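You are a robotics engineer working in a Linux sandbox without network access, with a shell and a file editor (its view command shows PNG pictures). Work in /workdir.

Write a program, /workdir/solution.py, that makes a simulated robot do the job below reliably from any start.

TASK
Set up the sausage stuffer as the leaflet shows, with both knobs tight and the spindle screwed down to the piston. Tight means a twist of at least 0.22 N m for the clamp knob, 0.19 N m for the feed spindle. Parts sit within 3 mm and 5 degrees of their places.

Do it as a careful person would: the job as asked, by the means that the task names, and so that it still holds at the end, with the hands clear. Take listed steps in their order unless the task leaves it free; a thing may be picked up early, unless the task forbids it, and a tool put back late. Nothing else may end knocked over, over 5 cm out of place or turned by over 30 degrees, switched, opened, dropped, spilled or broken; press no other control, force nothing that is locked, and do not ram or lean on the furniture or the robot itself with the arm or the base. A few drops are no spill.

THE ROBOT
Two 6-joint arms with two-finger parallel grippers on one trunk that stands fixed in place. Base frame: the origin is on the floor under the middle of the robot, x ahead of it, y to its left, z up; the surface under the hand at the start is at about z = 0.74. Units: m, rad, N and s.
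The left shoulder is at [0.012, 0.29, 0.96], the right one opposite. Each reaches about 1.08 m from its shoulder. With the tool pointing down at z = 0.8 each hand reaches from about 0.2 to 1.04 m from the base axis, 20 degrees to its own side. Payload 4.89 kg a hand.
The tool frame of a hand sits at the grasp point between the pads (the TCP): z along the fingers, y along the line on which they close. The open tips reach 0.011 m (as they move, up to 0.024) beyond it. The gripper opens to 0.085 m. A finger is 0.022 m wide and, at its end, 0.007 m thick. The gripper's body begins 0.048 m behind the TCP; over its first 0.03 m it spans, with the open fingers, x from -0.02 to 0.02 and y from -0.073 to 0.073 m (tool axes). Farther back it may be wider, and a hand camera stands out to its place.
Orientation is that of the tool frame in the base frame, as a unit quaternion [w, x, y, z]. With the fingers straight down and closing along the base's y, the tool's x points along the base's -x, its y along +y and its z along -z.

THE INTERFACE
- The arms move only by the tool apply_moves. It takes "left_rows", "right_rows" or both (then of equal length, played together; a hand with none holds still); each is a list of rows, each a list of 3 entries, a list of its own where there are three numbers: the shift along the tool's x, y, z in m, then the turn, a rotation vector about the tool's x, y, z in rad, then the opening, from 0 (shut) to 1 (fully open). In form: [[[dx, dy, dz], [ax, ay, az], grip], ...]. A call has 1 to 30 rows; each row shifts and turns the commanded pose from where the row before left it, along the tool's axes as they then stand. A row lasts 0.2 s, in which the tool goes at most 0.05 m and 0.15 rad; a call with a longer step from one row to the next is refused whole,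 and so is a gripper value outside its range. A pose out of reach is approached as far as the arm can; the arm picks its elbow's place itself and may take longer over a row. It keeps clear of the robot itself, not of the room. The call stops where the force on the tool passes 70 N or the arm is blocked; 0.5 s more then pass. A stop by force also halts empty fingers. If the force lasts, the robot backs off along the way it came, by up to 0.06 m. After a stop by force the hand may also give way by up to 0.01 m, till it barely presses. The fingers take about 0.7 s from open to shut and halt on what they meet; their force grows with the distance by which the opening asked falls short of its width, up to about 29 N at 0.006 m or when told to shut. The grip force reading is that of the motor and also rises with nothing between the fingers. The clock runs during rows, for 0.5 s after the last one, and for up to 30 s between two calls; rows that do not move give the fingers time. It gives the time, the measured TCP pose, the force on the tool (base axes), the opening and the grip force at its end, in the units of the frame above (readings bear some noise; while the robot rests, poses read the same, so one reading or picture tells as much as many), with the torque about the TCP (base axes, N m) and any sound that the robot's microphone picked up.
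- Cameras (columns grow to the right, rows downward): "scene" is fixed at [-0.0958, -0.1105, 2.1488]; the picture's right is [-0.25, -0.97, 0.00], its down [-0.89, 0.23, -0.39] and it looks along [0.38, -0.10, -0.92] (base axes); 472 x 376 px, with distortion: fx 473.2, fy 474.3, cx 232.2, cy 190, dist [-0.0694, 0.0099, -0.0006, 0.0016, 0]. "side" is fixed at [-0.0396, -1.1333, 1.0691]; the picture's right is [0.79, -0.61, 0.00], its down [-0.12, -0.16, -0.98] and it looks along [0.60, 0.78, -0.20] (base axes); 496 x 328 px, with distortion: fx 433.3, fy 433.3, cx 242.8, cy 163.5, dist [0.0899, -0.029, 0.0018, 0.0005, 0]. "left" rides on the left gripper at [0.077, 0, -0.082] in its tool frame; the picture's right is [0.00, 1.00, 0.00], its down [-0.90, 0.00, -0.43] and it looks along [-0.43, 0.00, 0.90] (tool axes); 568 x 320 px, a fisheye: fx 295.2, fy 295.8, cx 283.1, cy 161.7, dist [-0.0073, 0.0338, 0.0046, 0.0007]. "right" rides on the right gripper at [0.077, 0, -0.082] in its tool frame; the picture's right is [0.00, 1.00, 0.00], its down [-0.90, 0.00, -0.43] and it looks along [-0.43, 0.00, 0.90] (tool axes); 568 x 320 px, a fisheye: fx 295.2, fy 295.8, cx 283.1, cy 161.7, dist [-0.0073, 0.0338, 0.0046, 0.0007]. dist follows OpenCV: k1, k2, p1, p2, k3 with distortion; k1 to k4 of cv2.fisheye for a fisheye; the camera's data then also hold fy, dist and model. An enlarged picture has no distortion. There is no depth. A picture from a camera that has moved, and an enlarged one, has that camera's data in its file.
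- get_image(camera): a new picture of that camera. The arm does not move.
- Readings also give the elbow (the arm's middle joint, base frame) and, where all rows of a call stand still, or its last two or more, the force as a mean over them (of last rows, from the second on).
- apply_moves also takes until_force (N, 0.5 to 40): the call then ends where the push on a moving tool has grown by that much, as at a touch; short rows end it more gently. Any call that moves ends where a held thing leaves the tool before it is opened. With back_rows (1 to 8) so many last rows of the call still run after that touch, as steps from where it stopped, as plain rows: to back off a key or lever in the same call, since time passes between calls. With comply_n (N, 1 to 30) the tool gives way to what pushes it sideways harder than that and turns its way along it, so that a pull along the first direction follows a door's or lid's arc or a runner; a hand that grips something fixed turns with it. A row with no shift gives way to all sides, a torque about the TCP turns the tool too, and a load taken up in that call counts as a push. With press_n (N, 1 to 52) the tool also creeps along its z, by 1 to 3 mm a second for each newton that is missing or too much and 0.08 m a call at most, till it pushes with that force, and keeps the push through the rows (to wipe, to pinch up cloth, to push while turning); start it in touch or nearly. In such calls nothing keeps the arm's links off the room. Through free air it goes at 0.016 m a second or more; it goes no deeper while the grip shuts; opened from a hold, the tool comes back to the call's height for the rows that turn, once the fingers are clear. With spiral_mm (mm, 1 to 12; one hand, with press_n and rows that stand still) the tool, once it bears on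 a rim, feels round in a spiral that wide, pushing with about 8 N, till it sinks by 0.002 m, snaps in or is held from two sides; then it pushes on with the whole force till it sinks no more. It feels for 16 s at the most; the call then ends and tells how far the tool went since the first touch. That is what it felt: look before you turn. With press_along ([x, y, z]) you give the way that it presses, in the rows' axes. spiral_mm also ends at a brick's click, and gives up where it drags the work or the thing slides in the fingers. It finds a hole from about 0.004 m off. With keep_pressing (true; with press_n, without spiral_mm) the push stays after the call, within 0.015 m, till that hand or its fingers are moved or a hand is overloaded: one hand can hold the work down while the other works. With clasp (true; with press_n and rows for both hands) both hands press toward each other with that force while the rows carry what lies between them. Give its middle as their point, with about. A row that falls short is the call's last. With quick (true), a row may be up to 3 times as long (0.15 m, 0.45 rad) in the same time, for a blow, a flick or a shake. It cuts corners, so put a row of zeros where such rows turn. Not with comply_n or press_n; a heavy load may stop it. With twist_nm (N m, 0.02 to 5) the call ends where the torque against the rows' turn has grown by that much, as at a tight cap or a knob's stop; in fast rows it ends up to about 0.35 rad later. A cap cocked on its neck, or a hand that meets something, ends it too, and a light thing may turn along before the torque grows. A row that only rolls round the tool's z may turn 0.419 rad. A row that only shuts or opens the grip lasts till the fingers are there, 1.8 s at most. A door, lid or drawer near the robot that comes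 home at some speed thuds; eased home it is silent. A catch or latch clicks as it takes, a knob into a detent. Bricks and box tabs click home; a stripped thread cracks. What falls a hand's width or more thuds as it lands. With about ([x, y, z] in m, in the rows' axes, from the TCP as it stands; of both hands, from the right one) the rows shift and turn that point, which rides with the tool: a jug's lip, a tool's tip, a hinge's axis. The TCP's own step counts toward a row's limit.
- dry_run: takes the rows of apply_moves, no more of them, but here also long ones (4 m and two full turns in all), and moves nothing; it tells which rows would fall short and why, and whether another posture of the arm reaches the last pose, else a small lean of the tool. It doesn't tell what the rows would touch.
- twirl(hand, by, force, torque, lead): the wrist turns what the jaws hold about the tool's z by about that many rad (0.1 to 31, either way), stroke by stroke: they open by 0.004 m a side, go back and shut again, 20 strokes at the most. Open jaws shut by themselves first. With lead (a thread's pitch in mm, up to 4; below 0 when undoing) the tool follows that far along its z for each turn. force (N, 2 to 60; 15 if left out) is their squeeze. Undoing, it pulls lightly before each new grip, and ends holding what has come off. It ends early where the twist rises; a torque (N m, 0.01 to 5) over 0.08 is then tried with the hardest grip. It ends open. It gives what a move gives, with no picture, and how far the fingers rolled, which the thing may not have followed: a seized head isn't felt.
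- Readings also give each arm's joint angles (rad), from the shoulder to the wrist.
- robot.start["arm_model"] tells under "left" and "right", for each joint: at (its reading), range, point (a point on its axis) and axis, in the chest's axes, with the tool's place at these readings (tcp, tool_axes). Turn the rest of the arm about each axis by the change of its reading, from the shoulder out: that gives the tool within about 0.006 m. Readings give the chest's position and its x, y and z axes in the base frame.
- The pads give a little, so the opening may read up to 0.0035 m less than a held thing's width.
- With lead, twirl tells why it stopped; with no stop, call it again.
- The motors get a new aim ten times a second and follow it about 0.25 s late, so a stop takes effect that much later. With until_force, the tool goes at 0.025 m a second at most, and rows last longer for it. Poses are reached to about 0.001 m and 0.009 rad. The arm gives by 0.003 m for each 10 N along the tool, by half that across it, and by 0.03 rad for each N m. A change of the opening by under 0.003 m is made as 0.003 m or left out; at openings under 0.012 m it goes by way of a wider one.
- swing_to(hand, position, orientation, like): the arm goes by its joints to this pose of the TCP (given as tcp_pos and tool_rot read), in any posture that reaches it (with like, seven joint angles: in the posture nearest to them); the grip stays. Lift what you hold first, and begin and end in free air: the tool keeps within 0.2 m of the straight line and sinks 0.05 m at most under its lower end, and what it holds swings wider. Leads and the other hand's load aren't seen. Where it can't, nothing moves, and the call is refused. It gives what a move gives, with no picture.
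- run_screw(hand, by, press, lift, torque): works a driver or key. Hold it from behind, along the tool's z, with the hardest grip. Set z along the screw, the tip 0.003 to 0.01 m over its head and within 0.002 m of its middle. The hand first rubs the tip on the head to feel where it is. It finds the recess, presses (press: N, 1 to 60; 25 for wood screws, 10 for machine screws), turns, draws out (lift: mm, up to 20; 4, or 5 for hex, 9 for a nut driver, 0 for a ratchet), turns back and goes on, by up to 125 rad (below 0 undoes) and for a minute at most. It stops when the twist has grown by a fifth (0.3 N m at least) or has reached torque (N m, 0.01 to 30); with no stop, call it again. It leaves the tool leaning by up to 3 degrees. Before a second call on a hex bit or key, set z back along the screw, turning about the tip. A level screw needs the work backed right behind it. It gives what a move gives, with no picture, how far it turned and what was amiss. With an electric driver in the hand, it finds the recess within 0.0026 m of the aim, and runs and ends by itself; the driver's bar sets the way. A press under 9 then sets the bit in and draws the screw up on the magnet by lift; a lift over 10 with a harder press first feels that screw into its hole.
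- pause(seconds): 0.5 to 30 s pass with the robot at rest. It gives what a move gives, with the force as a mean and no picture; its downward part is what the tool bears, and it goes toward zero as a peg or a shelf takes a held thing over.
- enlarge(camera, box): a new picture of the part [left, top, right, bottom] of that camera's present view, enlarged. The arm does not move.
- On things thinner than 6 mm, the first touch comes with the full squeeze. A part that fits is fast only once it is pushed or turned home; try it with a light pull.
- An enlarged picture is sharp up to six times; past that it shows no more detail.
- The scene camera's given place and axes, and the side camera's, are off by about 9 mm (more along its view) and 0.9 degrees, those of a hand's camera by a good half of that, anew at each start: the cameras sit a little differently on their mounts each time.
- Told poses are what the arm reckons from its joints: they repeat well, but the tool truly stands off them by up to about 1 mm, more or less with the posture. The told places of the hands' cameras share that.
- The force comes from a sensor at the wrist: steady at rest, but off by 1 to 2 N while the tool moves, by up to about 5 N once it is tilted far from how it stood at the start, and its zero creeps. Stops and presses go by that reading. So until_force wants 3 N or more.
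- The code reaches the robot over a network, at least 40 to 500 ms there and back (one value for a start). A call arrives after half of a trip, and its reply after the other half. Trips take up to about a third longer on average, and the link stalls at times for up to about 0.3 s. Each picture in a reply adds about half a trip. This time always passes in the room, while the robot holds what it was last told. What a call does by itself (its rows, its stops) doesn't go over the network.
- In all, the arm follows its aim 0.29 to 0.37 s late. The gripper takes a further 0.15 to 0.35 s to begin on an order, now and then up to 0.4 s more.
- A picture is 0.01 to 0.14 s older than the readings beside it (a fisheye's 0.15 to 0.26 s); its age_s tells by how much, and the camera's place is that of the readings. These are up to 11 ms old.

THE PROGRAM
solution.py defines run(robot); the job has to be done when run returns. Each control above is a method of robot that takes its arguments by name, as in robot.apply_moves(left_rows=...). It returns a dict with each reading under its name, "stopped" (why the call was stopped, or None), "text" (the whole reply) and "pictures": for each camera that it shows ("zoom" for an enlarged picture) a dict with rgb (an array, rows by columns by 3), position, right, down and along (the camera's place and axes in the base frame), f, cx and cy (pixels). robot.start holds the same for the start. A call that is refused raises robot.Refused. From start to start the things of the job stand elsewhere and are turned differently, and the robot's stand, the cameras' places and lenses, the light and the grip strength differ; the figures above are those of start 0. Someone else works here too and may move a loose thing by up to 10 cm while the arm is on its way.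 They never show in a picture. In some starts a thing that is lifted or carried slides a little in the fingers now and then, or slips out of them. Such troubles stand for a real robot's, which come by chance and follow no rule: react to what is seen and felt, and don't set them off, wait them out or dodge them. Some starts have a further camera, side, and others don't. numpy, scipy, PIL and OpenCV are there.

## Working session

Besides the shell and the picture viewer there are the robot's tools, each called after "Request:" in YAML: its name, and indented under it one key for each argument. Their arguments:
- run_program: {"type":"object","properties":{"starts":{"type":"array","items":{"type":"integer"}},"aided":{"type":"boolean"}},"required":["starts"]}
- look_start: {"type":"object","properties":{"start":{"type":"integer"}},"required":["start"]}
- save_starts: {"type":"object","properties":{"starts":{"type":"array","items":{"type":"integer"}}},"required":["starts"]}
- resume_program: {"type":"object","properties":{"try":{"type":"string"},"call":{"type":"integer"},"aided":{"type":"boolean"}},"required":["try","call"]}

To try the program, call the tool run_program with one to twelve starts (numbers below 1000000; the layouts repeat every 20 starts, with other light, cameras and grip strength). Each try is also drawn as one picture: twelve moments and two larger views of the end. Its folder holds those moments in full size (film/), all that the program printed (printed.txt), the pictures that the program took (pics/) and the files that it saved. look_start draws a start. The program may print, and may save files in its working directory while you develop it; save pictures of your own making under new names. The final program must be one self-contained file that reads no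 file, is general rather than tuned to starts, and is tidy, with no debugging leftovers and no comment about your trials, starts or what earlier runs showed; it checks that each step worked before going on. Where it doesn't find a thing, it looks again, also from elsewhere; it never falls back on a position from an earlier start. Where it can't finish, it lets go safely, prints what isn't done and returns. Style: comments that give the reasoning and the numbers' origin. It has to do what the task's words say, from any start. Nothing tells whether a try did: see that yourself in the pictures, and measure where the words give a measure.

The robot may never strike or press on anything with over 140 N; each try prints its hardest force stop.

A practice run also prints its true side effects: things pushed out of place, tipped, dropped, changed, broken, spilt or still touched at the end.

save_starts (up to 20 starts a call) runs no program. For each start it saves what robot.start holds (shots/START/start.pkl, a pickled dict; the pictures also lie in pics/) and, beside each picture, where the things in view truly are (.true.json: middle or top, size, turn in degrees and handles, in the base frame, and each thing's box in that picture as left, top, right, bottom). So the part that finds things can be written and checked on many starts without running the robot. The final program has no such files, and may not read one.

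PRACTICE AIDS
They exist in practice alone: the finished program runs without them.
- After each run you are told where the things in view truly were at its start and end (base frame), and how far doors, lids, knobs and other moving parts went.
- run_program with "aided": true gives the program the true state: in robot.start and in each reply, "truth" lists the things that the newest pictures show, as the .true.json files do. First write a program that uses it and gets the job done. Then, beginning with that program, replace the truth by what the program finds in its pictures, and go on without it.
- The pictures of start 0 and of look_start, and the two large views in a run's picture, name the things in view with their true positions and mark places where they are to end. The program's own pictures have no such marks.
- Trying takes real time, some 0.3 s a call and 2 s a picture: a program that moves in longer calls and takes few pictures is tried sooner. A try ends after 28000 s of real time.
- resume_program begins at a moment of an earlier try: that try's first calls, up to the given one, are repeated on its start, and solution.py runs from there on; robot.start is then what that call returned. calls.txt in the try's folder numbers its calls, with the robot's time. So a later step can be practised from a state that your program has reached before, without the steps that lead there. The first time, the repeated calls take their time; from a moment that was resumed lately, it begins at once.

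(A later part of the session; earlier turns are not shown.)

Request:
run_program:
  starts: [164,165,166,167,168,169,170,171,172,173,174,175]

```text
start 164: the program ran to its end; ended at 1082 s after 465 calls; force stops 0; side effects: none; picture: runs/060_start164/film.png
truly, at the start (base frame, m): stuffer frame middle [0.806, 0.016, 0.834], turned -107.0 degrees; stuffing horn middle [0.617, -0.302, 0.753], turned -88.0 degrees; filled barrel middle [0.565, 0.124, 0.79], turned -165.0 degrees; piston middle [0.87, 0.279, 0.756], turned 158.0 degrees; bridge middle [0.642, 0.29, 0.747], turned -97.0 degrees; clamp knob middle [0.714, -0.353, 0.75], turned -68.0 degrees; clamp knob middle [0.486, -0.256, 0.75], turned -177.0 degrees; feed spindle middle [0.558, -0.026, 0.752], turned 163.0 degrees; drying board middle [0.65, -0.22, 0.759], turned -90.0 degrees; leaflet middle [1.018, -0.345, 0.873], turned -85.0 degrees
truly, at the end (base frame, m): stuffer frame middle [0.781, 0.03, 0.834], turned -107.0 degrees; stuffing horn middle [0.665, 0.066, 0.774], turned -107.0 degrees; filled barrel middle [0.785, 0.029, 0.842], turned -131.0 degrees; piston middle [0.786, 0.029, 0.88], turned 165.0 degrees; bridge middle [0.786, 0.029, 0.909], turned 73.0 degrees; clamp knob middle [0.806, 0.096, 0.926], turned 56.0 degrees; clamp knob middle [0.765, -0.038, 0.926], turned -58.0 degrees; feed spindle middle [0.786, 0.029, 0.951], turned -16.0 degrees
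Try 1: the piston slipped out of the left hand.

start 165: the program ran to its end; ended at 936 s after 427 calls; force stops 0; side effects: none; picture: runs/060_start165/film.png
truly, at the start (base frame, m): stuffer frame middle [0.72, -0.008, 0.834], turned -6.0 degrees; stuffing horn middle [0.742, -0.166, 0.763], turned -79.0 degrees; filled barrel middle [0.779, 0.181, 0.79], turned -91.0 degrees; piston middle [0.655, 0.28, 0.756], turned 55.0 degrees; bridge middle [0.543, 0.031, 0.747], turned -91.0 degrees; clamp knob middle [0.487, -0.285, 0.75], turned -62.0 degrees; clamp knob middle [0.512, -0.114, 0.75], turned 40.0 degrees; feed spindle middle [0.663, -0.356, 0.752], turned 62.0 degrees; drying board middle [0.712, -0.196, 0.759], turned -92.0 degrees
truly, at the end (base frame, m): stuffer frame middle [0.72, -0.008, 0.834], turned -5.0 degrees; stuffing horn middle [0.709, -0.129, 0.774], turned -5.0 degrees; filled barrel middle [0.72, -0.003, 0.842], turned -116.0 degrees; piston middle [0.721, -0.004, 0.88], turned 30.0 degrees; bridge middle [0.721, -0.003, 0.909], turned -6.0 degrees; clamp knob middle [0.65, 0.003, 0.926], turned 88.0 degrees; clamp knob middle [0.79, -0.01, 0.926], turned -179.0 degrees; feed spindle middle [0.721, -0.003, 0.951], turned -14.0 degrees

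start 166: the program ran to its end; ended at 886 s after 409 calls; force stops 0; side effects: none; picture: runs/060_start166/film.png
truly, at the start (base frame, m): stuffer frame middle [0.561, 0.054, 0.834], turned 5.0 degrees; stuffing horn middle [0.652, -0.138, 0.761], turned 50.0 degrees; filled barrel middle [0.759, 0.135, 0.79], turned 73.0 degrees; piston middle [0.571, 0.237, 0.756], turned 106.0 degrees; bridge middle [0.546, 0.405, 0.747], turned -32.0 degrees; clamp knob middle [0.541, -0.196, 0.75], turned -106.0 degrees; clamp knob middle [0.519, -0.128, 0.75], turned -16.0 degrees; feed spindle middle [0.771, -0.081, 0.755], turned -156.0 degrees; drying board middle [0.699, -0.154, 0.759], turned -99.0 degrees
truly, at the end (base frame, m): stuffer frame middle [0.561, 0.054, 0.834], turned 5.0 degrees; stuffing horn middle [0.571, -0.066, 0.774], turned 5.0 degrees; filled barrel middle [0.56, 0.059, 0.842], turned 58.0 degrees; piston middle [0.56, 0.059, 0.88], turned 92.0 degrees; bridge middle [0.56, 0.059, 0.909], turned 5.0 degrees; clamp knob middle [0.63, 0.066, 0.926], turned 58.0 degrees; clamp knob middle [0.49, 0.053, 0.926], turned 149.0 degrees; feed spindle middle [0.56, 0.059, 0.951], turned -5.0 degrees

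start 167: the program ran to its end; ended at 1141 s after 441 calls; force stops 0; side effects: none; picture: runs/060_start167/film.png
truly, at the start (base frame, m): stuffer frame middle [0.782, 0.029, 0.834], turned 3.0 degrees; stuffing horn middle [0.669, -0.443, 0.753], turned 153.0 degrees; filled barrel middle [0.574, -0.09, 0.79], turned 65.0 degrees; piston middle [0.771, 0.273, 0.756], turned -74.0 degrees; bridge middle [0.596, 0.282, 0.747], turned 28.0 degrees; clamp knob middle [0.765, -0.493, 0.75], turned -38.0 degrees; clamp knob middle [0.878, -0.208, 0.75], turned -162.0 degrees; feed spindle middle [0.752, -0.178, 0.752], turned -78.0 degrees; drying board middle [0.7, -0.245, 0.759], turned -90.0 degrees
truly, at the end (base frame, m): stuffer frame middle [0.757, 0.043, 0.834], turned 1.0 degrees; stuffing horn middle [0.758, -0.078, 0.774], turned 1.0 degrees; filled barrel middle [0.757, 0.048, 0.842], turned 66.0 degrees; piston middle [0.757, 0.048, 0.88], turned -93.0 degrees; bridge middle [0.757, 0.048, 0.909], turned 0.0 degrees; clamp knob middle [0.687, 0.047, 0.926], turned 145.0 degrees; clamp knob middle [0.827, 0.049, 0.926], turned 5.0 degrees; feed spindle middle [0.757, 0.048, 0.951], turned -10.0 degrees

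start 168: the program ran to its end; ended at 946 s after 435 calls; force stops 0; side effects: none; picture: runs/060_start168/film.png
truly, at the start (base frame, m): stuffer frame middle [0.734, -0.015, 0.834], turned -176.0 degrees; stuffing horn middle [0.655, -0.432, 0.753], turned 141.0 degrees; filled barrel middle [0.735, 0.183, 0.79], turned -23.0 degrees; piston middle [0.84, 0.362, 0.756], turned 66.0 degrees; bridge middle [0.518, 0.01, 0.747], turned -16.0 degrees; clamp knob middle [0.51, -0.132, 0.75], turned 3.0 degrees; clamp knob middle [0.803, -0.195, 0.75], turned 129.0 degrees; feed spindle middle [0.515, -0.391, 0.752], turned 93.0 degrees; drying board middle [0.65, -0.27, 0.759], turned -90.0 degrees; leaflet middle [1.001, -0.352, 0.873], turned -102.0 degrees
truly, at the end (base frame, m): stuffer frame middle [0.734, -0.015, 0.834], turned -176.0 degrees; stuffing horn middle [0.726, 0.105, 0.774], turned -176.0 degrees; filled barrel middle [0.735, -0.02, 0.842], turned -40.0 degrees; piston middle [0.735, -0.021, 0.88], turned 48.0 degrees; bridge middle [0.734, -0.021, 0.909], turned 4.0 degrees; clamp knob middle [0.664, -0.025, 0.926], turned 122.0 degrees; clamp knob middle [0.804, -0.016, 0.926], turned -105.0 degrees; feed spindle middle [0.734, -0.021, 0.951], turned -1.0 degrees

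start 169: the program ran to its end; ended at 912 s after 426 calls; force stops 0; side effects: none; picture: runs/060_start169/film.png
truly, at the start (base frame, m): stuffer frame middle [0.611, -0.055, 0.834], turned -76.0 degrees; stuffing horn middle [0.701, -0.215, 0.755], turned 85.0 degrees; filled barrel middle [0.803, 0.044, 0.79], turned -43.0 degrees; piston middle [0.7, 0.354, 0.756], turned 118.0 degrees; bridge middle [0.601, 0.217, 0.747], turned 89.0 degrees; clamp knob middle [0.731, -0.382, 0.75], turned -40.0 degrees; clamp knob middle [0.673, -0.491, 0.75], turned 92.0 degrees; feed spindle middle [0.855, -0.118, 0.752], turned -124.0 degrees; drying board middle [0.58, -0.268, 0.759], turned -94.0 degrees; leaflet middle [0.898, -0.482, 0.873], turned -93.0 degrees
truly, at the end (base frame, m): stuffer frame middle [0.611, -0.055, 0.834], turned -77.0 degrees; stuffing horn middle [0.493, -0.083, 0.774], turned -77.0 degrees; filled barrel middle [0.616, -0.054, 0.842], turned -59.0 degrees; piston middle [0.617, -0.054, 0.88], turned 81.0 degrees; bridge middle [0.616, -0.053, 0.909], turned 104.0 degrees; clamp knob middle [0.632, -0.122, 0.926], turned 127.0 degrees; clamp knob middle [0.6, 0.014, 0.926], turned -95.0 degrees; feed spindle middle [0.616, -0.053, 0.951], turned -27.0 degrees

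start 170: the program ran to its end; ended at 999 s after 430 calls; force stops 0; side effects: none; picture: runs/060_start170/film.png
truly, at the start (base frame, m): stuffer frame middle [0.432, 0.066, 0.834], turned -93.0 degrees; stuffing horn middle [0.624, 0.096, 0.753], turned 77.0 degrees; filled barrel middle [0.591, 0.292, 0.79], turned -107.0 degrees; piston middle [0.506, 0.487, 0.756], turned 174.0 degrees; bridge middle [0.425, 0.237, 0.747], turned -9.0 degrees; clamp knob middle [0.553, -0.233, 0.75], turned -122.0 degrees; clamp knob middle [0.348, -0.263, 0.75], turned 52.0 degrees; feed spindle middle [0.641, -0.033, 0.752], turned 80.0 degrees; drying board middle [0.5, -0.12, 0.759], turned -90.0 degrees; leaflet middle [0.867, -0.219, 0.873], turned -99.0 degrees
truly, at the end (base frame, m): stuffer frame middle [0.432, 0.066, 0.834], turned -93.0 degrees; stuffing horn middle [0.312, 0.072, 0.774], turned -93.0 degrees; filled barrel middle [0.437, 0.066, 0.842], turned -160.0 degrees; piston middle [0.437, 0.066, 0.88], turned 121.0 degrees; bridge middle [0.438, 0.066, 0.909], turned -93.0 degrees; clamp knob middle [0.434, -0.004, 0.926], turned 47.0 degrees; clamp knob middle [0.441, 0.136, 0.926], turned -112.0 degrees; feed spindle middle [0.438, 0.066, 0.951], turned -22.0 degrees

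start 171: the program ran to its end; ended at 1316 s after 539 calls; force stops 0; side effects: none; picture: runs/060_start171/film.png
truly, at the start (base frame, m): stuffer frame middle [0.56, -0.004, 0.834], turned -178.0 degrees; stuffing horn middle [0.779, -0.089, 0.753], turned 89.0 degrees; filled barrel middle [0.787, 0.127, 0.79], turned 25.0 degrees; piston middle [0.714, 0.313, 0.756], turned 107.0 degrees; bridge middle [0.514, 0.185, 0.747], turned 171.0 degrees; clamp knob middle [0.463, -0.359, 0.75], turned 177.0 degrees; clamp knob middle [0.77, -0.309, 0.75], turned -110.0 degrees; feed spindle middle [0.668, -0.473, 0.752], turned 116.0 degrees; drying board middle [0.6, -0.22, 0.759], turned -90.0 degrees
truly, at the end (base frame, m): stuffer frame middle [0.561, -0.004, 0.834], turned -177.0 degrees; stuffing horn middle [0.556, 0.117, 0.774], turned -177.0 degrees; filled barrel middle [0.561, -0.009, 0.842], turned 15.0 degrees; piston middle [0.561, -0.009, 0.88], turned 67.0 degrees; bridge middle [0.56, -0.009, 0.909], turned -177.0 degrees; clamp knob middle [0.491, -0.012, 0.926], turned -61.0 degrees; clamp knob middle [0.631, -0.006, 0.926], turned 53.0 degrees; feed spindle middle [0.56, -0.009, 0.951], turned -27.0 degrees
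Try 1: the barrel slipped out of the left hand.
Try 1: the piston slipped out of the left hand.
Try 1: the bridge slipped out of the left hand.
Try 1: the knob slipped out of the right hand.

start 172: the program ran to its end; ended at 1004 s after 420 calls; force stops 0; side effects: none; picture: runs/060_start172/film.png
truly, at the start (base frame, m): stuffer frame middle [0.708, 0.141, 0.834], turned -91.0 degrees; stuffing horn middle [0.724, -0.228, 0.753], turned 21.0 degrees; filled barrel middle [0.727, 0.334, 0.79], turned 153.0 degrees; piston middle [0.602, 0.478, 0.756], turned -145.0 degrees; bridge middle [0.464, 0.262, 0.747], turned 80.0 degrees; clamp knob middle [0.502, -0.226, 0.75], turned 38.0 degrees; clamp knob middle [0.644, -0.025, 0.75], turned 3.0 degrees; feed spindle middle [0.453, 0.051, 0.752], turned -68.0 degrees; drying board middle [0.55, -0.12, 0.759], turned -90.0 degrees; leaflet middle [0.9, -0.224, 0.873], turned -83.0 degrees
truly, at the end (base frame, m): stuffer frame middle [0.708, 0.141, 0.834], turned -91.0 degrees; stuffing horn middle [0.587, 0.143, 0.774], turned -91.0 degrees; filled barrel middle [0.713, 0.141, 0.842], turned 101.0 degrees; piston middle [0.714, 0.141, 0.88], turned 164.0 degrees; bridge middle [0.713, 0.14, 0.909], turned -91.0 degrees; clamp knob middle [0.712, 0.071, 0.926], turned -175.0 degrees; clamp knob middle [0.714, 0.211, 0.926], turned 138.0 degrees; feed spindle middle [0.713, 0.14, 0.951], turned 2.0 degrees
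Try 1: the barrel was moved.

start 173: the program ran to its end; ended at 1050 s after 439 calls; force stops 0; side effects: none; picture: runs/060_start173/film.png
truly, at the start (base frame, m): stuffer frame middle [0.783, -0.002, 0.834], turned 178.0 degrees; stuffing horn middle [0.525, -0.09, 0.753], turned -173.0 degrees; filled barrel middle [0.686, 0.16, 0.79], turned 10.0 degrees; piston middle [0.859, 0.195, 0.756], turned -109.0 degrees; bridge middle [0.556, 0.109, 0.747], turned 73.0 degrees; clamp knob middle [0.618, -0.112, 0.75], turned 47.0 degrees; clamp knob middle [0.589, -0.415, 0.75], turned 150.0 degrees; feed spindle middle [0.753, -0.269, 0.752], turned -2.0 degrees; drying board middle [0.613, -0.292, 0.759], turned -75.0 degrees; leaflet middle [0.924, -0.397, 0.873], turned -90.0 degrees
truly, at the end (base frame, m): stuffer frame middle [0.762, 0.009, 0.834], turned -177.0 degrees; stuffing horn middle [0.756, 0.129, 0.774], turned -177.0 degrees; filled barrel middle [0.762, 0.004, 0.842], turned 72.0 degrees; piston middle [0.763, 0.004, 0.88], turned -126.0 degrees; bridge middle [0.763, 0.004, 0.909], turned -177.0 degrees; clamp knob middle [0.832, 0.007, 0.926], turned 164.0 degrees; clamp knob middle [0.692, 0.0, 0.926], turned -34.0 degrees; feed spindle middle [0.763, 0.004, 0.951], turned -8.0 degrees

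start 174: the program ran to its end; ended at 878 s after 416 calls; force stops 0; side effects: none; picture: runs/060_start174/film.png
truly, at the start (base frame, m): stuffer frame middle [0.67, -0.022, 0.834], turned 26.0 degrees; stuffing horn middle [0.571, -0.243, 0.758], turned -27.0 degrees; filled barrel middle [0.894, 0.223, 0.79], turned -152.0 degrees; piston middle [0.639, 0.408, 0.756], turned 130.0 degrees; bridge middle [0.719, 0.191, 0.747], turned 0.0 degrees; clamp knob middle [0.537, -0.376, 0.75], turned -101.0 degrees; clamp knob middle [0.656, -0.362, 0.75], turned -93.0 degrees; feed spindle middle [0.74, -0.336, 0.752], turned 88.0 degrees; drying board middle [0.638, -0.21, 0.759], turned -91.0 degrees
truly, at the end (base frame, m): stuffer frame middle [0.67, -0.022, 0.834], turned 26.0 degrees; stuffing horn middle [0.723, -0.131, 0.774], turned 26.0 degrees; filled barrel middle [0.668, -0.017, 0.842], turned -166.0 degrees; piston middle [0.668, -0.017, 0.88], turned 96.0 degrees; bridge middle [0.668, -0.016, 0.909], turned 26.0 degrees; clamp knob middle [0.731, 0.013, 0.926], turned 96.0 degrees; clamp knob middle [0.605, -0.048, 0.926], turned 32.0 degrees; feed spindle middle [0.668, -0.016, 0.951], turned -23.0 degrees
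Try 1: the knob was moved.

start 175: the program ran to its end; ended at 1048 s after 433 calls; force stops 0; side effects: none; picture: runs/060_start175/film.png
truly, at the start (base frame, m): stuffer frame middle [0.684, 0.009, 0.834], turned 106.0 degrees; stuffing horn middle [0.585, -0.336, 0.753], turned -92.0 degrees; filled barrel middle [0.524, 0.253, 0.79], turned -105.0 degrees; piston middle [0.685, 0.389, 0.756], turned -68.0 degrees; bridge middle [0.689, 0.251, 0.747], turned 27.0 degrees; clamp knob middle [0.793, -0.201, 0.75], turned -94.0 degrees; clamp knob middle [0.555, -0.272, 0.75], turned -14.0 degrees; feed spindle middle [0.766, -0.312, 0.752], turned -96.0 degrees; drying board middle [0.65, -0.17, 0.759], turned -90.0 degrees; leaflet middle [0.989, -0.313, 0.873], turned -76.0 degrees
truly, at the end (base frame, m): stuffer frame middle [0.685, 0.009, 0.834], turned 106.0 degrees; stuffing horn middle [0.801, 0.043, 0.774], turned 106.0 degrees; filled barrel middle [0.68, 0.007, 0.842], turned -119.0 degrees; piston middle [0.68, 0.007, 0.88], turned -102.0 degrees; bridge middle [0.681, 0.008, 0.909], turned -74.0 degrees; clamp knob middle [0.66, 0.075, 0.926], turned 45.0 degrees; clamp knob middle [0.699, -0.06, 0.926], turned 132.0 degrees; feed spindle middle [0.681, 0.008, 0.951], turned -22.0 degrees
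Try 1: the fingers missed the knob.
```

View /workdir/runs/060_start171/film.png

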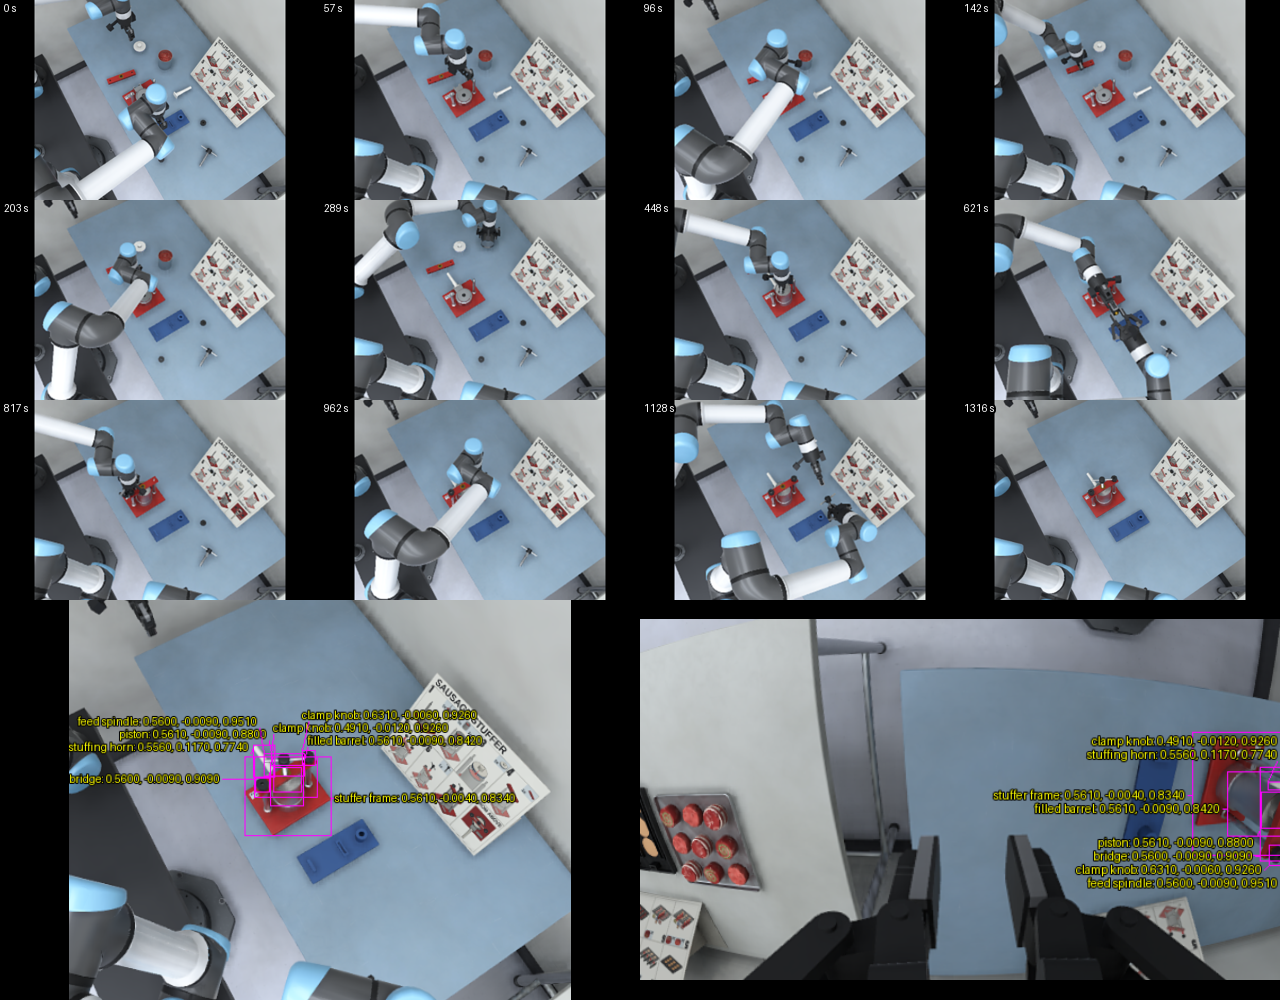

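```bash
cd /workdir && python - <<'E'
import glob
from PIL import Image
ims=[]
for d in sorted(glob.glob('runs/060_*')):
    f=sorted(glob.glob(d+'/pics/*_zoom.png'))[-4]
    i=Image.open(f).convert('RGB'); i.thumbnail((300,300)); ims.append(i)
W=Image.new('RGB',(1200,900))
for k,i in enumerate(ims): W.paste(i,(k%4*300,k//4*300))
W.save('/tmp/b.png')
E
```

```text
(no output)
```

View /tmp/b.png

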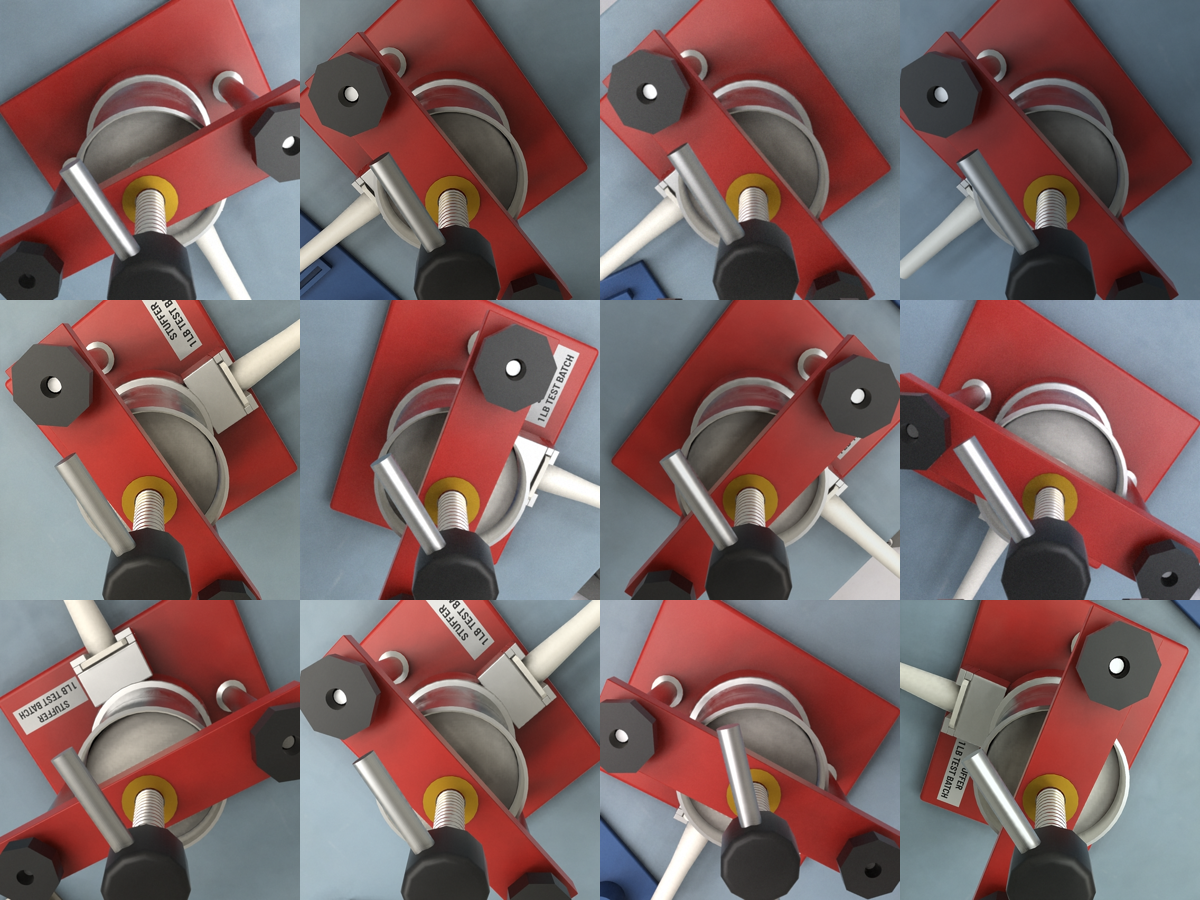

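Request:
run_program:
  starts: [176,177,178,179,180,181,182,183]

```text
start 176: the program ran to its end; ended at 951 s after 420 calls; force stops 0; side effects: none; picture: runs/061_start176/film.png
truly, at the start (base frame, m): stuffer frame middle [0.641, 0.018, 0.834], turned 41.0 degrees; stuffing horn middle [0.626, -0.386, 0.753], turned 89.0 degrees; filled barrel middle [0.835, -0.007, 0.79], turned 100.0 degrees; piston middle [0.818, 0.238, 0.756], turned 5.0 degrees; bridge middle [0.67, 0.339, 0.747], turned 90.0 degrees; clamp knob middle [0.886, -0.222, 0.75], turned 79.0 degrees; clamp knob middle [0.767, -0.383, 0.75], turned -116.0 degrees; feed spindle middle [0.635, -0.3, 0.755], turned 23.0 degrees; drying board middle [0.7, -0.22, 0.759], turned -90.0 degrees
truly, at the end (base frame, m): stuffer frame middle [0.641, 0.018, 0.834], turned 41.0 degrees; stuffing horn middle [0.72, -0.074, 0.774], turned 41.0 degrees; filled barrel middle [0.638, 0.021, 0.842], turned 120.0 degrees; piston middle [0.638, 0.021, 0.88], turned -15.0 degrees; bridge middle [0.638, 0.022, 0.909], turned 41.0 degrees; clamp knob middle [0.585, -0.024, 0.926], turned -136.0 degrees; clamp knob middle [0.691, 0.067, 0.926], turned 47.0 degrees; feed spindle middle [0.638, 0.022, 0.951], turned -8.0 degrees

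start 177: the program ran to its end; ended at 915 s after 424 calls; force stops 0; side effects: none; picture: runs/061_start177/film.png
truly, at the start (base frame, m): stuffer frame middle [0.644, -0.012, 0.834], turned 176.0 degrees; stuffing horn middle [0.458, -0.282, 0.766], turned 88.0 degrees; filled barrel middle [0.479, 0.199, 0.79], turned -96.0 degrees; piston middle [0.626, 0.273, 0.756], turned -76.0 degrees; bridge middle [0.432, -0.078, 0.747], turned 66.0 degrees; clamp knob middle [0.549, -0.387, 0.75], turned 21.0 degrees; clamp knob middle [0.667, -0.379, 0.75], turned 114.0 degrees; feed spindle middle [0.649, -0.236, 0.756], turned -134.0 degrees; drying board middle [0.533, -0.265, 0.759], turned -81.0 degrees; leaflet middle [0.926, -0.291, 0.873], turned -95.0 degrees
truly, at the end (base frame, m): stuffer frame middle [0.644, -0.012, 0.834], turned 176.0 degrees; stuffing horn middle [0.652, 0.109, 0.774], turned 176.0 degrees; filled barrel middle [0.644, -0.018, 0.842], turned -101.0 degrees; piston middle [0.643, -0.017, 0.88], turned -100.0 degrees; bridge middle [0.644, -0.017, 0.909], turned -4.0 degrees; clamp knob middle [0.713, -0.022, 0.926], turned -176.0 degrees; clamp knob middle [0.573, -0.012, 0.926], turned -86.0 degrees; feed spindle middle [0.644, -0.017, 0.951], turned -12.0 degrees
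Try 1: the piston was moved.

start 178: the program ran to its end; ended at 972 s after 427 calls; force stops 0; side effects: none; picture: runs/061_start178/film.png
truly, at the start (base frame, m): stuffer frame middle [0.574, 0.022, 0.834], turned 176.0 degrees; stuffing horn middle [0.373, 0.052, 0.753], turned -146.0 degrees; filled barrel middle [0.562, 0.249, 0.79], turned 96.0 degrees; piston middle [0.484, 0.497, 0.756], turned -87.0 degrees; bridge middle [0.397, 0.23, 0.747], turned -44.0 degrees; clamp knob middle [0.33, -0.283, 0.75], turned -9.0 degrees; clamp knob middle [0.384, -0.055, 0.75], turned 134.0 degrees; feed spindle middle [0.579, -0.176, 0.755], turned -76.0 degrees; drying board middle [0.427, -0.193, 0.759], turned -91.0 degrees; leaflet middle [0.9, -0.198, 0.873], turned -86.0 degrees
truly, at the end (base frame, m): stuffer frame middle [0.574, 0.022, 0.834], turned 176.0 degrees; stuffing horn middle [0.582, 0.142, 0.774], turned 176.0 degrees; filled barrel middle [0.574, 0.016, 0.842], turned 75.0 degrees; piston middle [0.574, 0.017, 0.88], turned -130.0 degrees; bridge middle [0.573, 0.017, 0.909], turned -4.0 degrees; clamp knob middle [0.644, 0.012, 0.926], turned 137.0 degrees; clamp knob middle [0.504, 0.021, 0.926], turned -91.0 degrees; feed spindle middle [0.573, 0.017, 0.951], turned -12.0 degrees

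start 179: the program ran to its end; ended at 1030 s after 432 calls; force stops 0; side effects: none; picture: runs/061_start179/film.png
truly, at the start (base frame, m): stuffer frame middle [0.462, 0.011, 0.834], turned -165.0 degrees; stuffing horn middle [0.699, -0.052, 0.753], turned -141.0 degrees; filled barrel middle [0.675, 0.137, 0.79], turned 89.0 degrees; piston middle [0.761, 0.326, 0.756], turned -90.0 degrees; bridge middle [0.475, 0.454, 0.747], turned 111.0 degrees; clamp knob middle [0.57, -0.272, 0.75], turned 6.0 degrees; clamp knob middle [0.718, -0.199, 0.75], turned 12.0 degrees; feed spindle middle [0.526, -0.373, 0.752], turned 94.0 degrees; drying board middle [0.55, -0.17, 0.759], turned -90.0 degrees; leaflet middle [0.891, -0.29, 0.873], turned -94.0 degrees
truly, at the end (base frame, m): stuffer frame middle [0.462, 0.011, 0.834], turned -165.0 degrees; stuffing horn middle [0.432, 0.128, 0.774], turned -165.0 degrees; filled barrel middle [0.464, 0.007, 0.842], turned 64.0 degrees; piston middle [0.464, 0.006, 0.88], turned -113.0 degrees; bridge middle [0.464, 0.006, 0.909], turned 15.0 degrees; clamp knob middle [0.531, 0.024, 0.926], turned 132.0 degrees; clamp knob middle [0.396, -0.011, 0.926], turned -163.0 degrees; feed spindle middle [0.464, 0.006, 0.951], turned -13.0 degrees
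Try 1: the piston was moved.
Try 1: the bridge slipped out of the left hand.

start 180: the program ran to its end; ended at 942 s after 447 calls; force stops 0; side effects: none; picture: runs/061_start180/film.png
truly, at the start (base frame, m): stuffer frame middle [0.484, -0.242, 0.834], turned 177.0 degrees; stuffing horn middle [0.328, -0.534, 0.753], turned -136.0 degrees; filled barrel middle [0.449, -0.044, 0.79], turned -145.0 degrees; piston middle [0.674, -0.023, 0.756], turned 47.0 degrees; bridge middle [0.417, 0.116, 0.747], turned 37.0 degrees; clamp knob middle [0.48, -0.534, 0.75], turned 2.0 degrees; clamp knob middle [0.318, -0.238, 0.75], turned -114.0 degrees; feed spindle middle [0.35, -0.424, 0.766], turned -168.0 degrees; drying board middle [0.436, -0.427, 0.759], turned -97.0 degrees; leaflet middle [0.74, -0.588, 0.873], turned -92.0 degrees
truly, at the end (base frame, m): stuffer frame middle [0.484, -0.242, 0.834], turned 177.0 degrees; stuffing horn middle [0.491, -0.121, 0.774], turned 177.0 degrees; filled barrel middle [0.484, -0.247, 0.842], turned -169.0 degrees; piston middle [0.484, -0.248, 0.88], turned 24.0 degrees; bridge middle [0.485, -0.247, 0.909], turned -3.0 degrees; clamp knob middle [0.554, -0.251, 0.926], turned 156.0 degrees; clamp knob middle [0.414, -0.243, 0.926], turned 26.0 degrees; feed spindle middle [0.485, -0.247, 0.951], turned -33.0 degrees

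start 181: the program ran to its end; ended at 884 s after 412 calls; force stops 0; side effects: none; picture: runs/061_start181/film.png
truly, at the start (base frame, m): stuffer frame middle [0.608, 0.093, 0.834], turned 167.0 degrees; stuffing horn middle [0.409, -0.116, 0.757], turned 38.0 degrees; filled barrel middle [0.407, 0.009, 0.79], turned -92.0 degrees; piston middle [0.543, 0.388, 0.756], turned -89.0 degrees; bridge middle [0.393, 0.251, 0.747], turned -112.0 degrees; clamp knob middle [0.666, -0.345, 0.75], turned 65.0 degrees; clamp knob middle [0.636, -0.069, 0.75], turned 67.0 degrees; feed spindle middle [0.388, -0.388, 0.752], turned 63.0 degrees; drying board middle [0.5, -0.17, 0.759], turned -90.0 degrees; leaflet middle [0.877, -0.233, 0.873], turned -85.0 degrees
truly, at the end (base frame, m): stuffer frame middle [0.608, 0.093, 0.834], turned 167.0 degrees; stuffing horn middle [0.636, 0.211, 0.774], turned 167.0 degrees; filled barrel middle [0.607, 0.088, 0.842], turned -83.0 degrees; piston middle [0.608, 0.088, 0.88], turned -122.0 degrees; bridge middle [0.607, 0.088, 0.909], turned 167.0 degrees; clamp knob middle [0.539, 0.104, 0.926], turned -121.0 degrees; clamp knob middle [0.675, 0.073, 0.926], turned -140.0 degrees; feed spindle middle [0.607, 0.088, 0.951], turned -2.0 degrees

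start 182: the program ran to its end; ended at 1032 s after 428 calls; force stops 0; side effects: none; picture: runs/061_start182/film.png
truly, at the start (base frame, m): stuffer frame middle [0.611, 0.13, 0.834], turned -8.0 degrees; stuffing horn middle [0.448, -0.008, 0.753], turned -86.0 degrees; filled barrel middle [0.791, 0.251, 0.79], turned -71.0 degrees; piston middle [0.724, 0.482, 0.756], turned 35.0 degrees; bridge middle [0.583, 0.359, 0.747], turned 115.0 degrees; clamp knob middle [0.615, -0.02, 0.75], turned 70.0 degrees; clamp knob middle [0.643, -0.249, 0.75], turned -114.0 degrees; feed spindle middle [0.71, -0.095, 0.755], turned 24.0 degrees; drying board middle [0.6, -0.12, 0.759], turned -90.0 degrees
truly, at the end (base frame, m): stuffer frame middle [0.611, 0.13, 0.834], turned -8.0 degrees; stuffing horn middle [0.595, 0.01, 0.774], turned -8.0 degrees; filled barrel middle [0.612, 0.136, 0.842], turned -80.0 degrees; piston middle [0.612, 0.135, 0.88], turned 7.0 degrees; bridge middle [0.612, 0.135, 0.909], turned 172.0 degrees; clamp knob middle [0.681, 0.125, 0.926], turned -137.0 degrees; clamp knob middle [0.543, 0.145, 0.926], turned 67.0 degrees; feed spindle middle [0.612, 0.135, 0.951], turned 0.0 degrees

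start 183: the program ran to its end; ended at 1144 s after 492 calls; force stops 0; side effects: none; picture: runs/061_start183/film.png
truly, at the start (base frame, m): stuffer frame middle [0.619, 0.063, 0.834], turned -91.0 degrees; stuffing horn middle [0.595, -0.279, 0.762], turned -115.0 degrees; filled barrel middle [0.454, -0.06, 0.79], turned 44.0 degrees; piston middle [0.456, 0.079, 0.756], turned 144.0 degrees; bridge middle [0.75, 0.007, 0.747], turned -93.0 degrees; clamp knob middle [0.412, -0.305, 0.75], turned 9.0 degrees; clamp knob middle [0.757, -0.252, 0.75], turned 68.0 degrees; feed spindle middle [0.61, -0.09, 0.752], turned -121.0 degrees; drying board middle [0.598, -0.269, 0.759], turned -97.0 degrees; leaflet middle [0.997, -0.321, 0.873], turned -89.0 degrees
truly, at the end (base frame, m): stuffer frame middle [0.619, 0.063, 0.834], turned -92.0 degrees; stuffing horn middle [0.498, 0.066, 0.774], turned -92.0 degrees; filled barrel middle [0.625, 0.063, 0.842], turned 52.0 degrees; piston middle [0.626, 0.063, 0.88], turned 132.0 degrees; bridge middle [0.625, 0.064, 0.909], turned -91.0 degrees; clamp knob middle [0.623, -0.007, 0.926], turned -179.0 degrees; clamp knob middle [0.626, 0.133, 0.926], turned -131.0 degrees; feed spindle middle [0.625, 0.064, 0.951], turned -1.0 degrees
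```

```bash
cd /workdir && cat src/*.py | cmp - solution.py && cmp solution.py runs/061_start183/solution.py && cmp solution.py runs/060_start164/solution.py && echo "final build = tested build"; grep -n "REC\|_pk\|open(\|truth\|pickle" solution.py; awk 'length>120' solution.py | wc -l; cat runs/06[01]_*/printed.txt | sed 's/Try [0-9]*: //' | sort | uniq -c; python - <<'E'
import glob
from PIL import Image
W=Image.new('RGB',(1040,520))
for k,d in enumerate(sorted(glob.glob('runs/061_*'))):
    i=Image.open(sorted(glob.glob(d+'/pics/*_zoom.png'))[-4]).convert('RGB'); i.thumbnail((260,260)); W.paste(i,(k%4*260,k//4*260))
W.save('/tmp/b.png')
E
```

```text
final build = tested build
0
      1 the barrel slipped out of the left hand.
      1 the barrel was moved.
      2 the bridge slipped out of the left hand.
      1 the fingers missed the knob.
      1 the knob slipped out of the right hand.
      1 the knob was moved.
      2 the piston slipped out of the left hand.
      2 the piston was moved.
```

View /tmp/b.png

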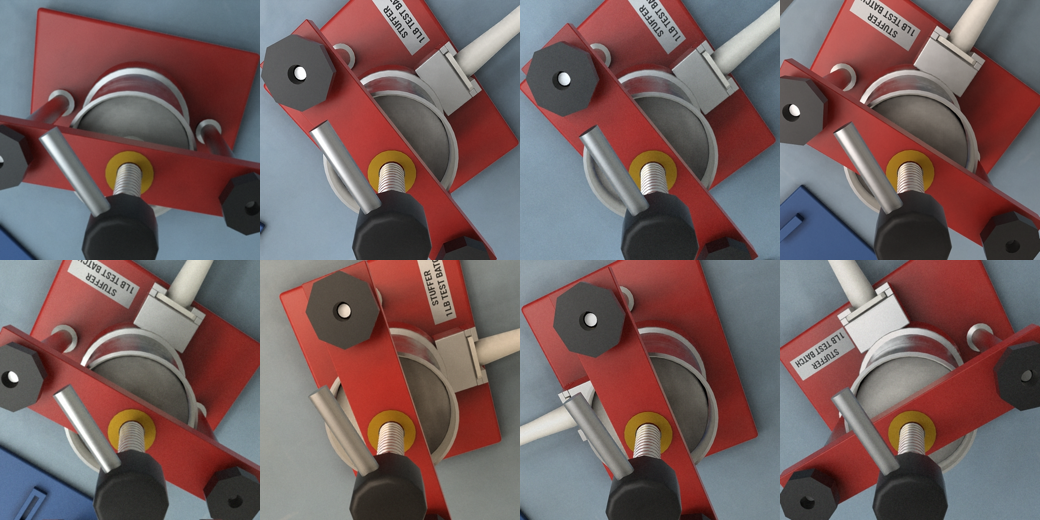

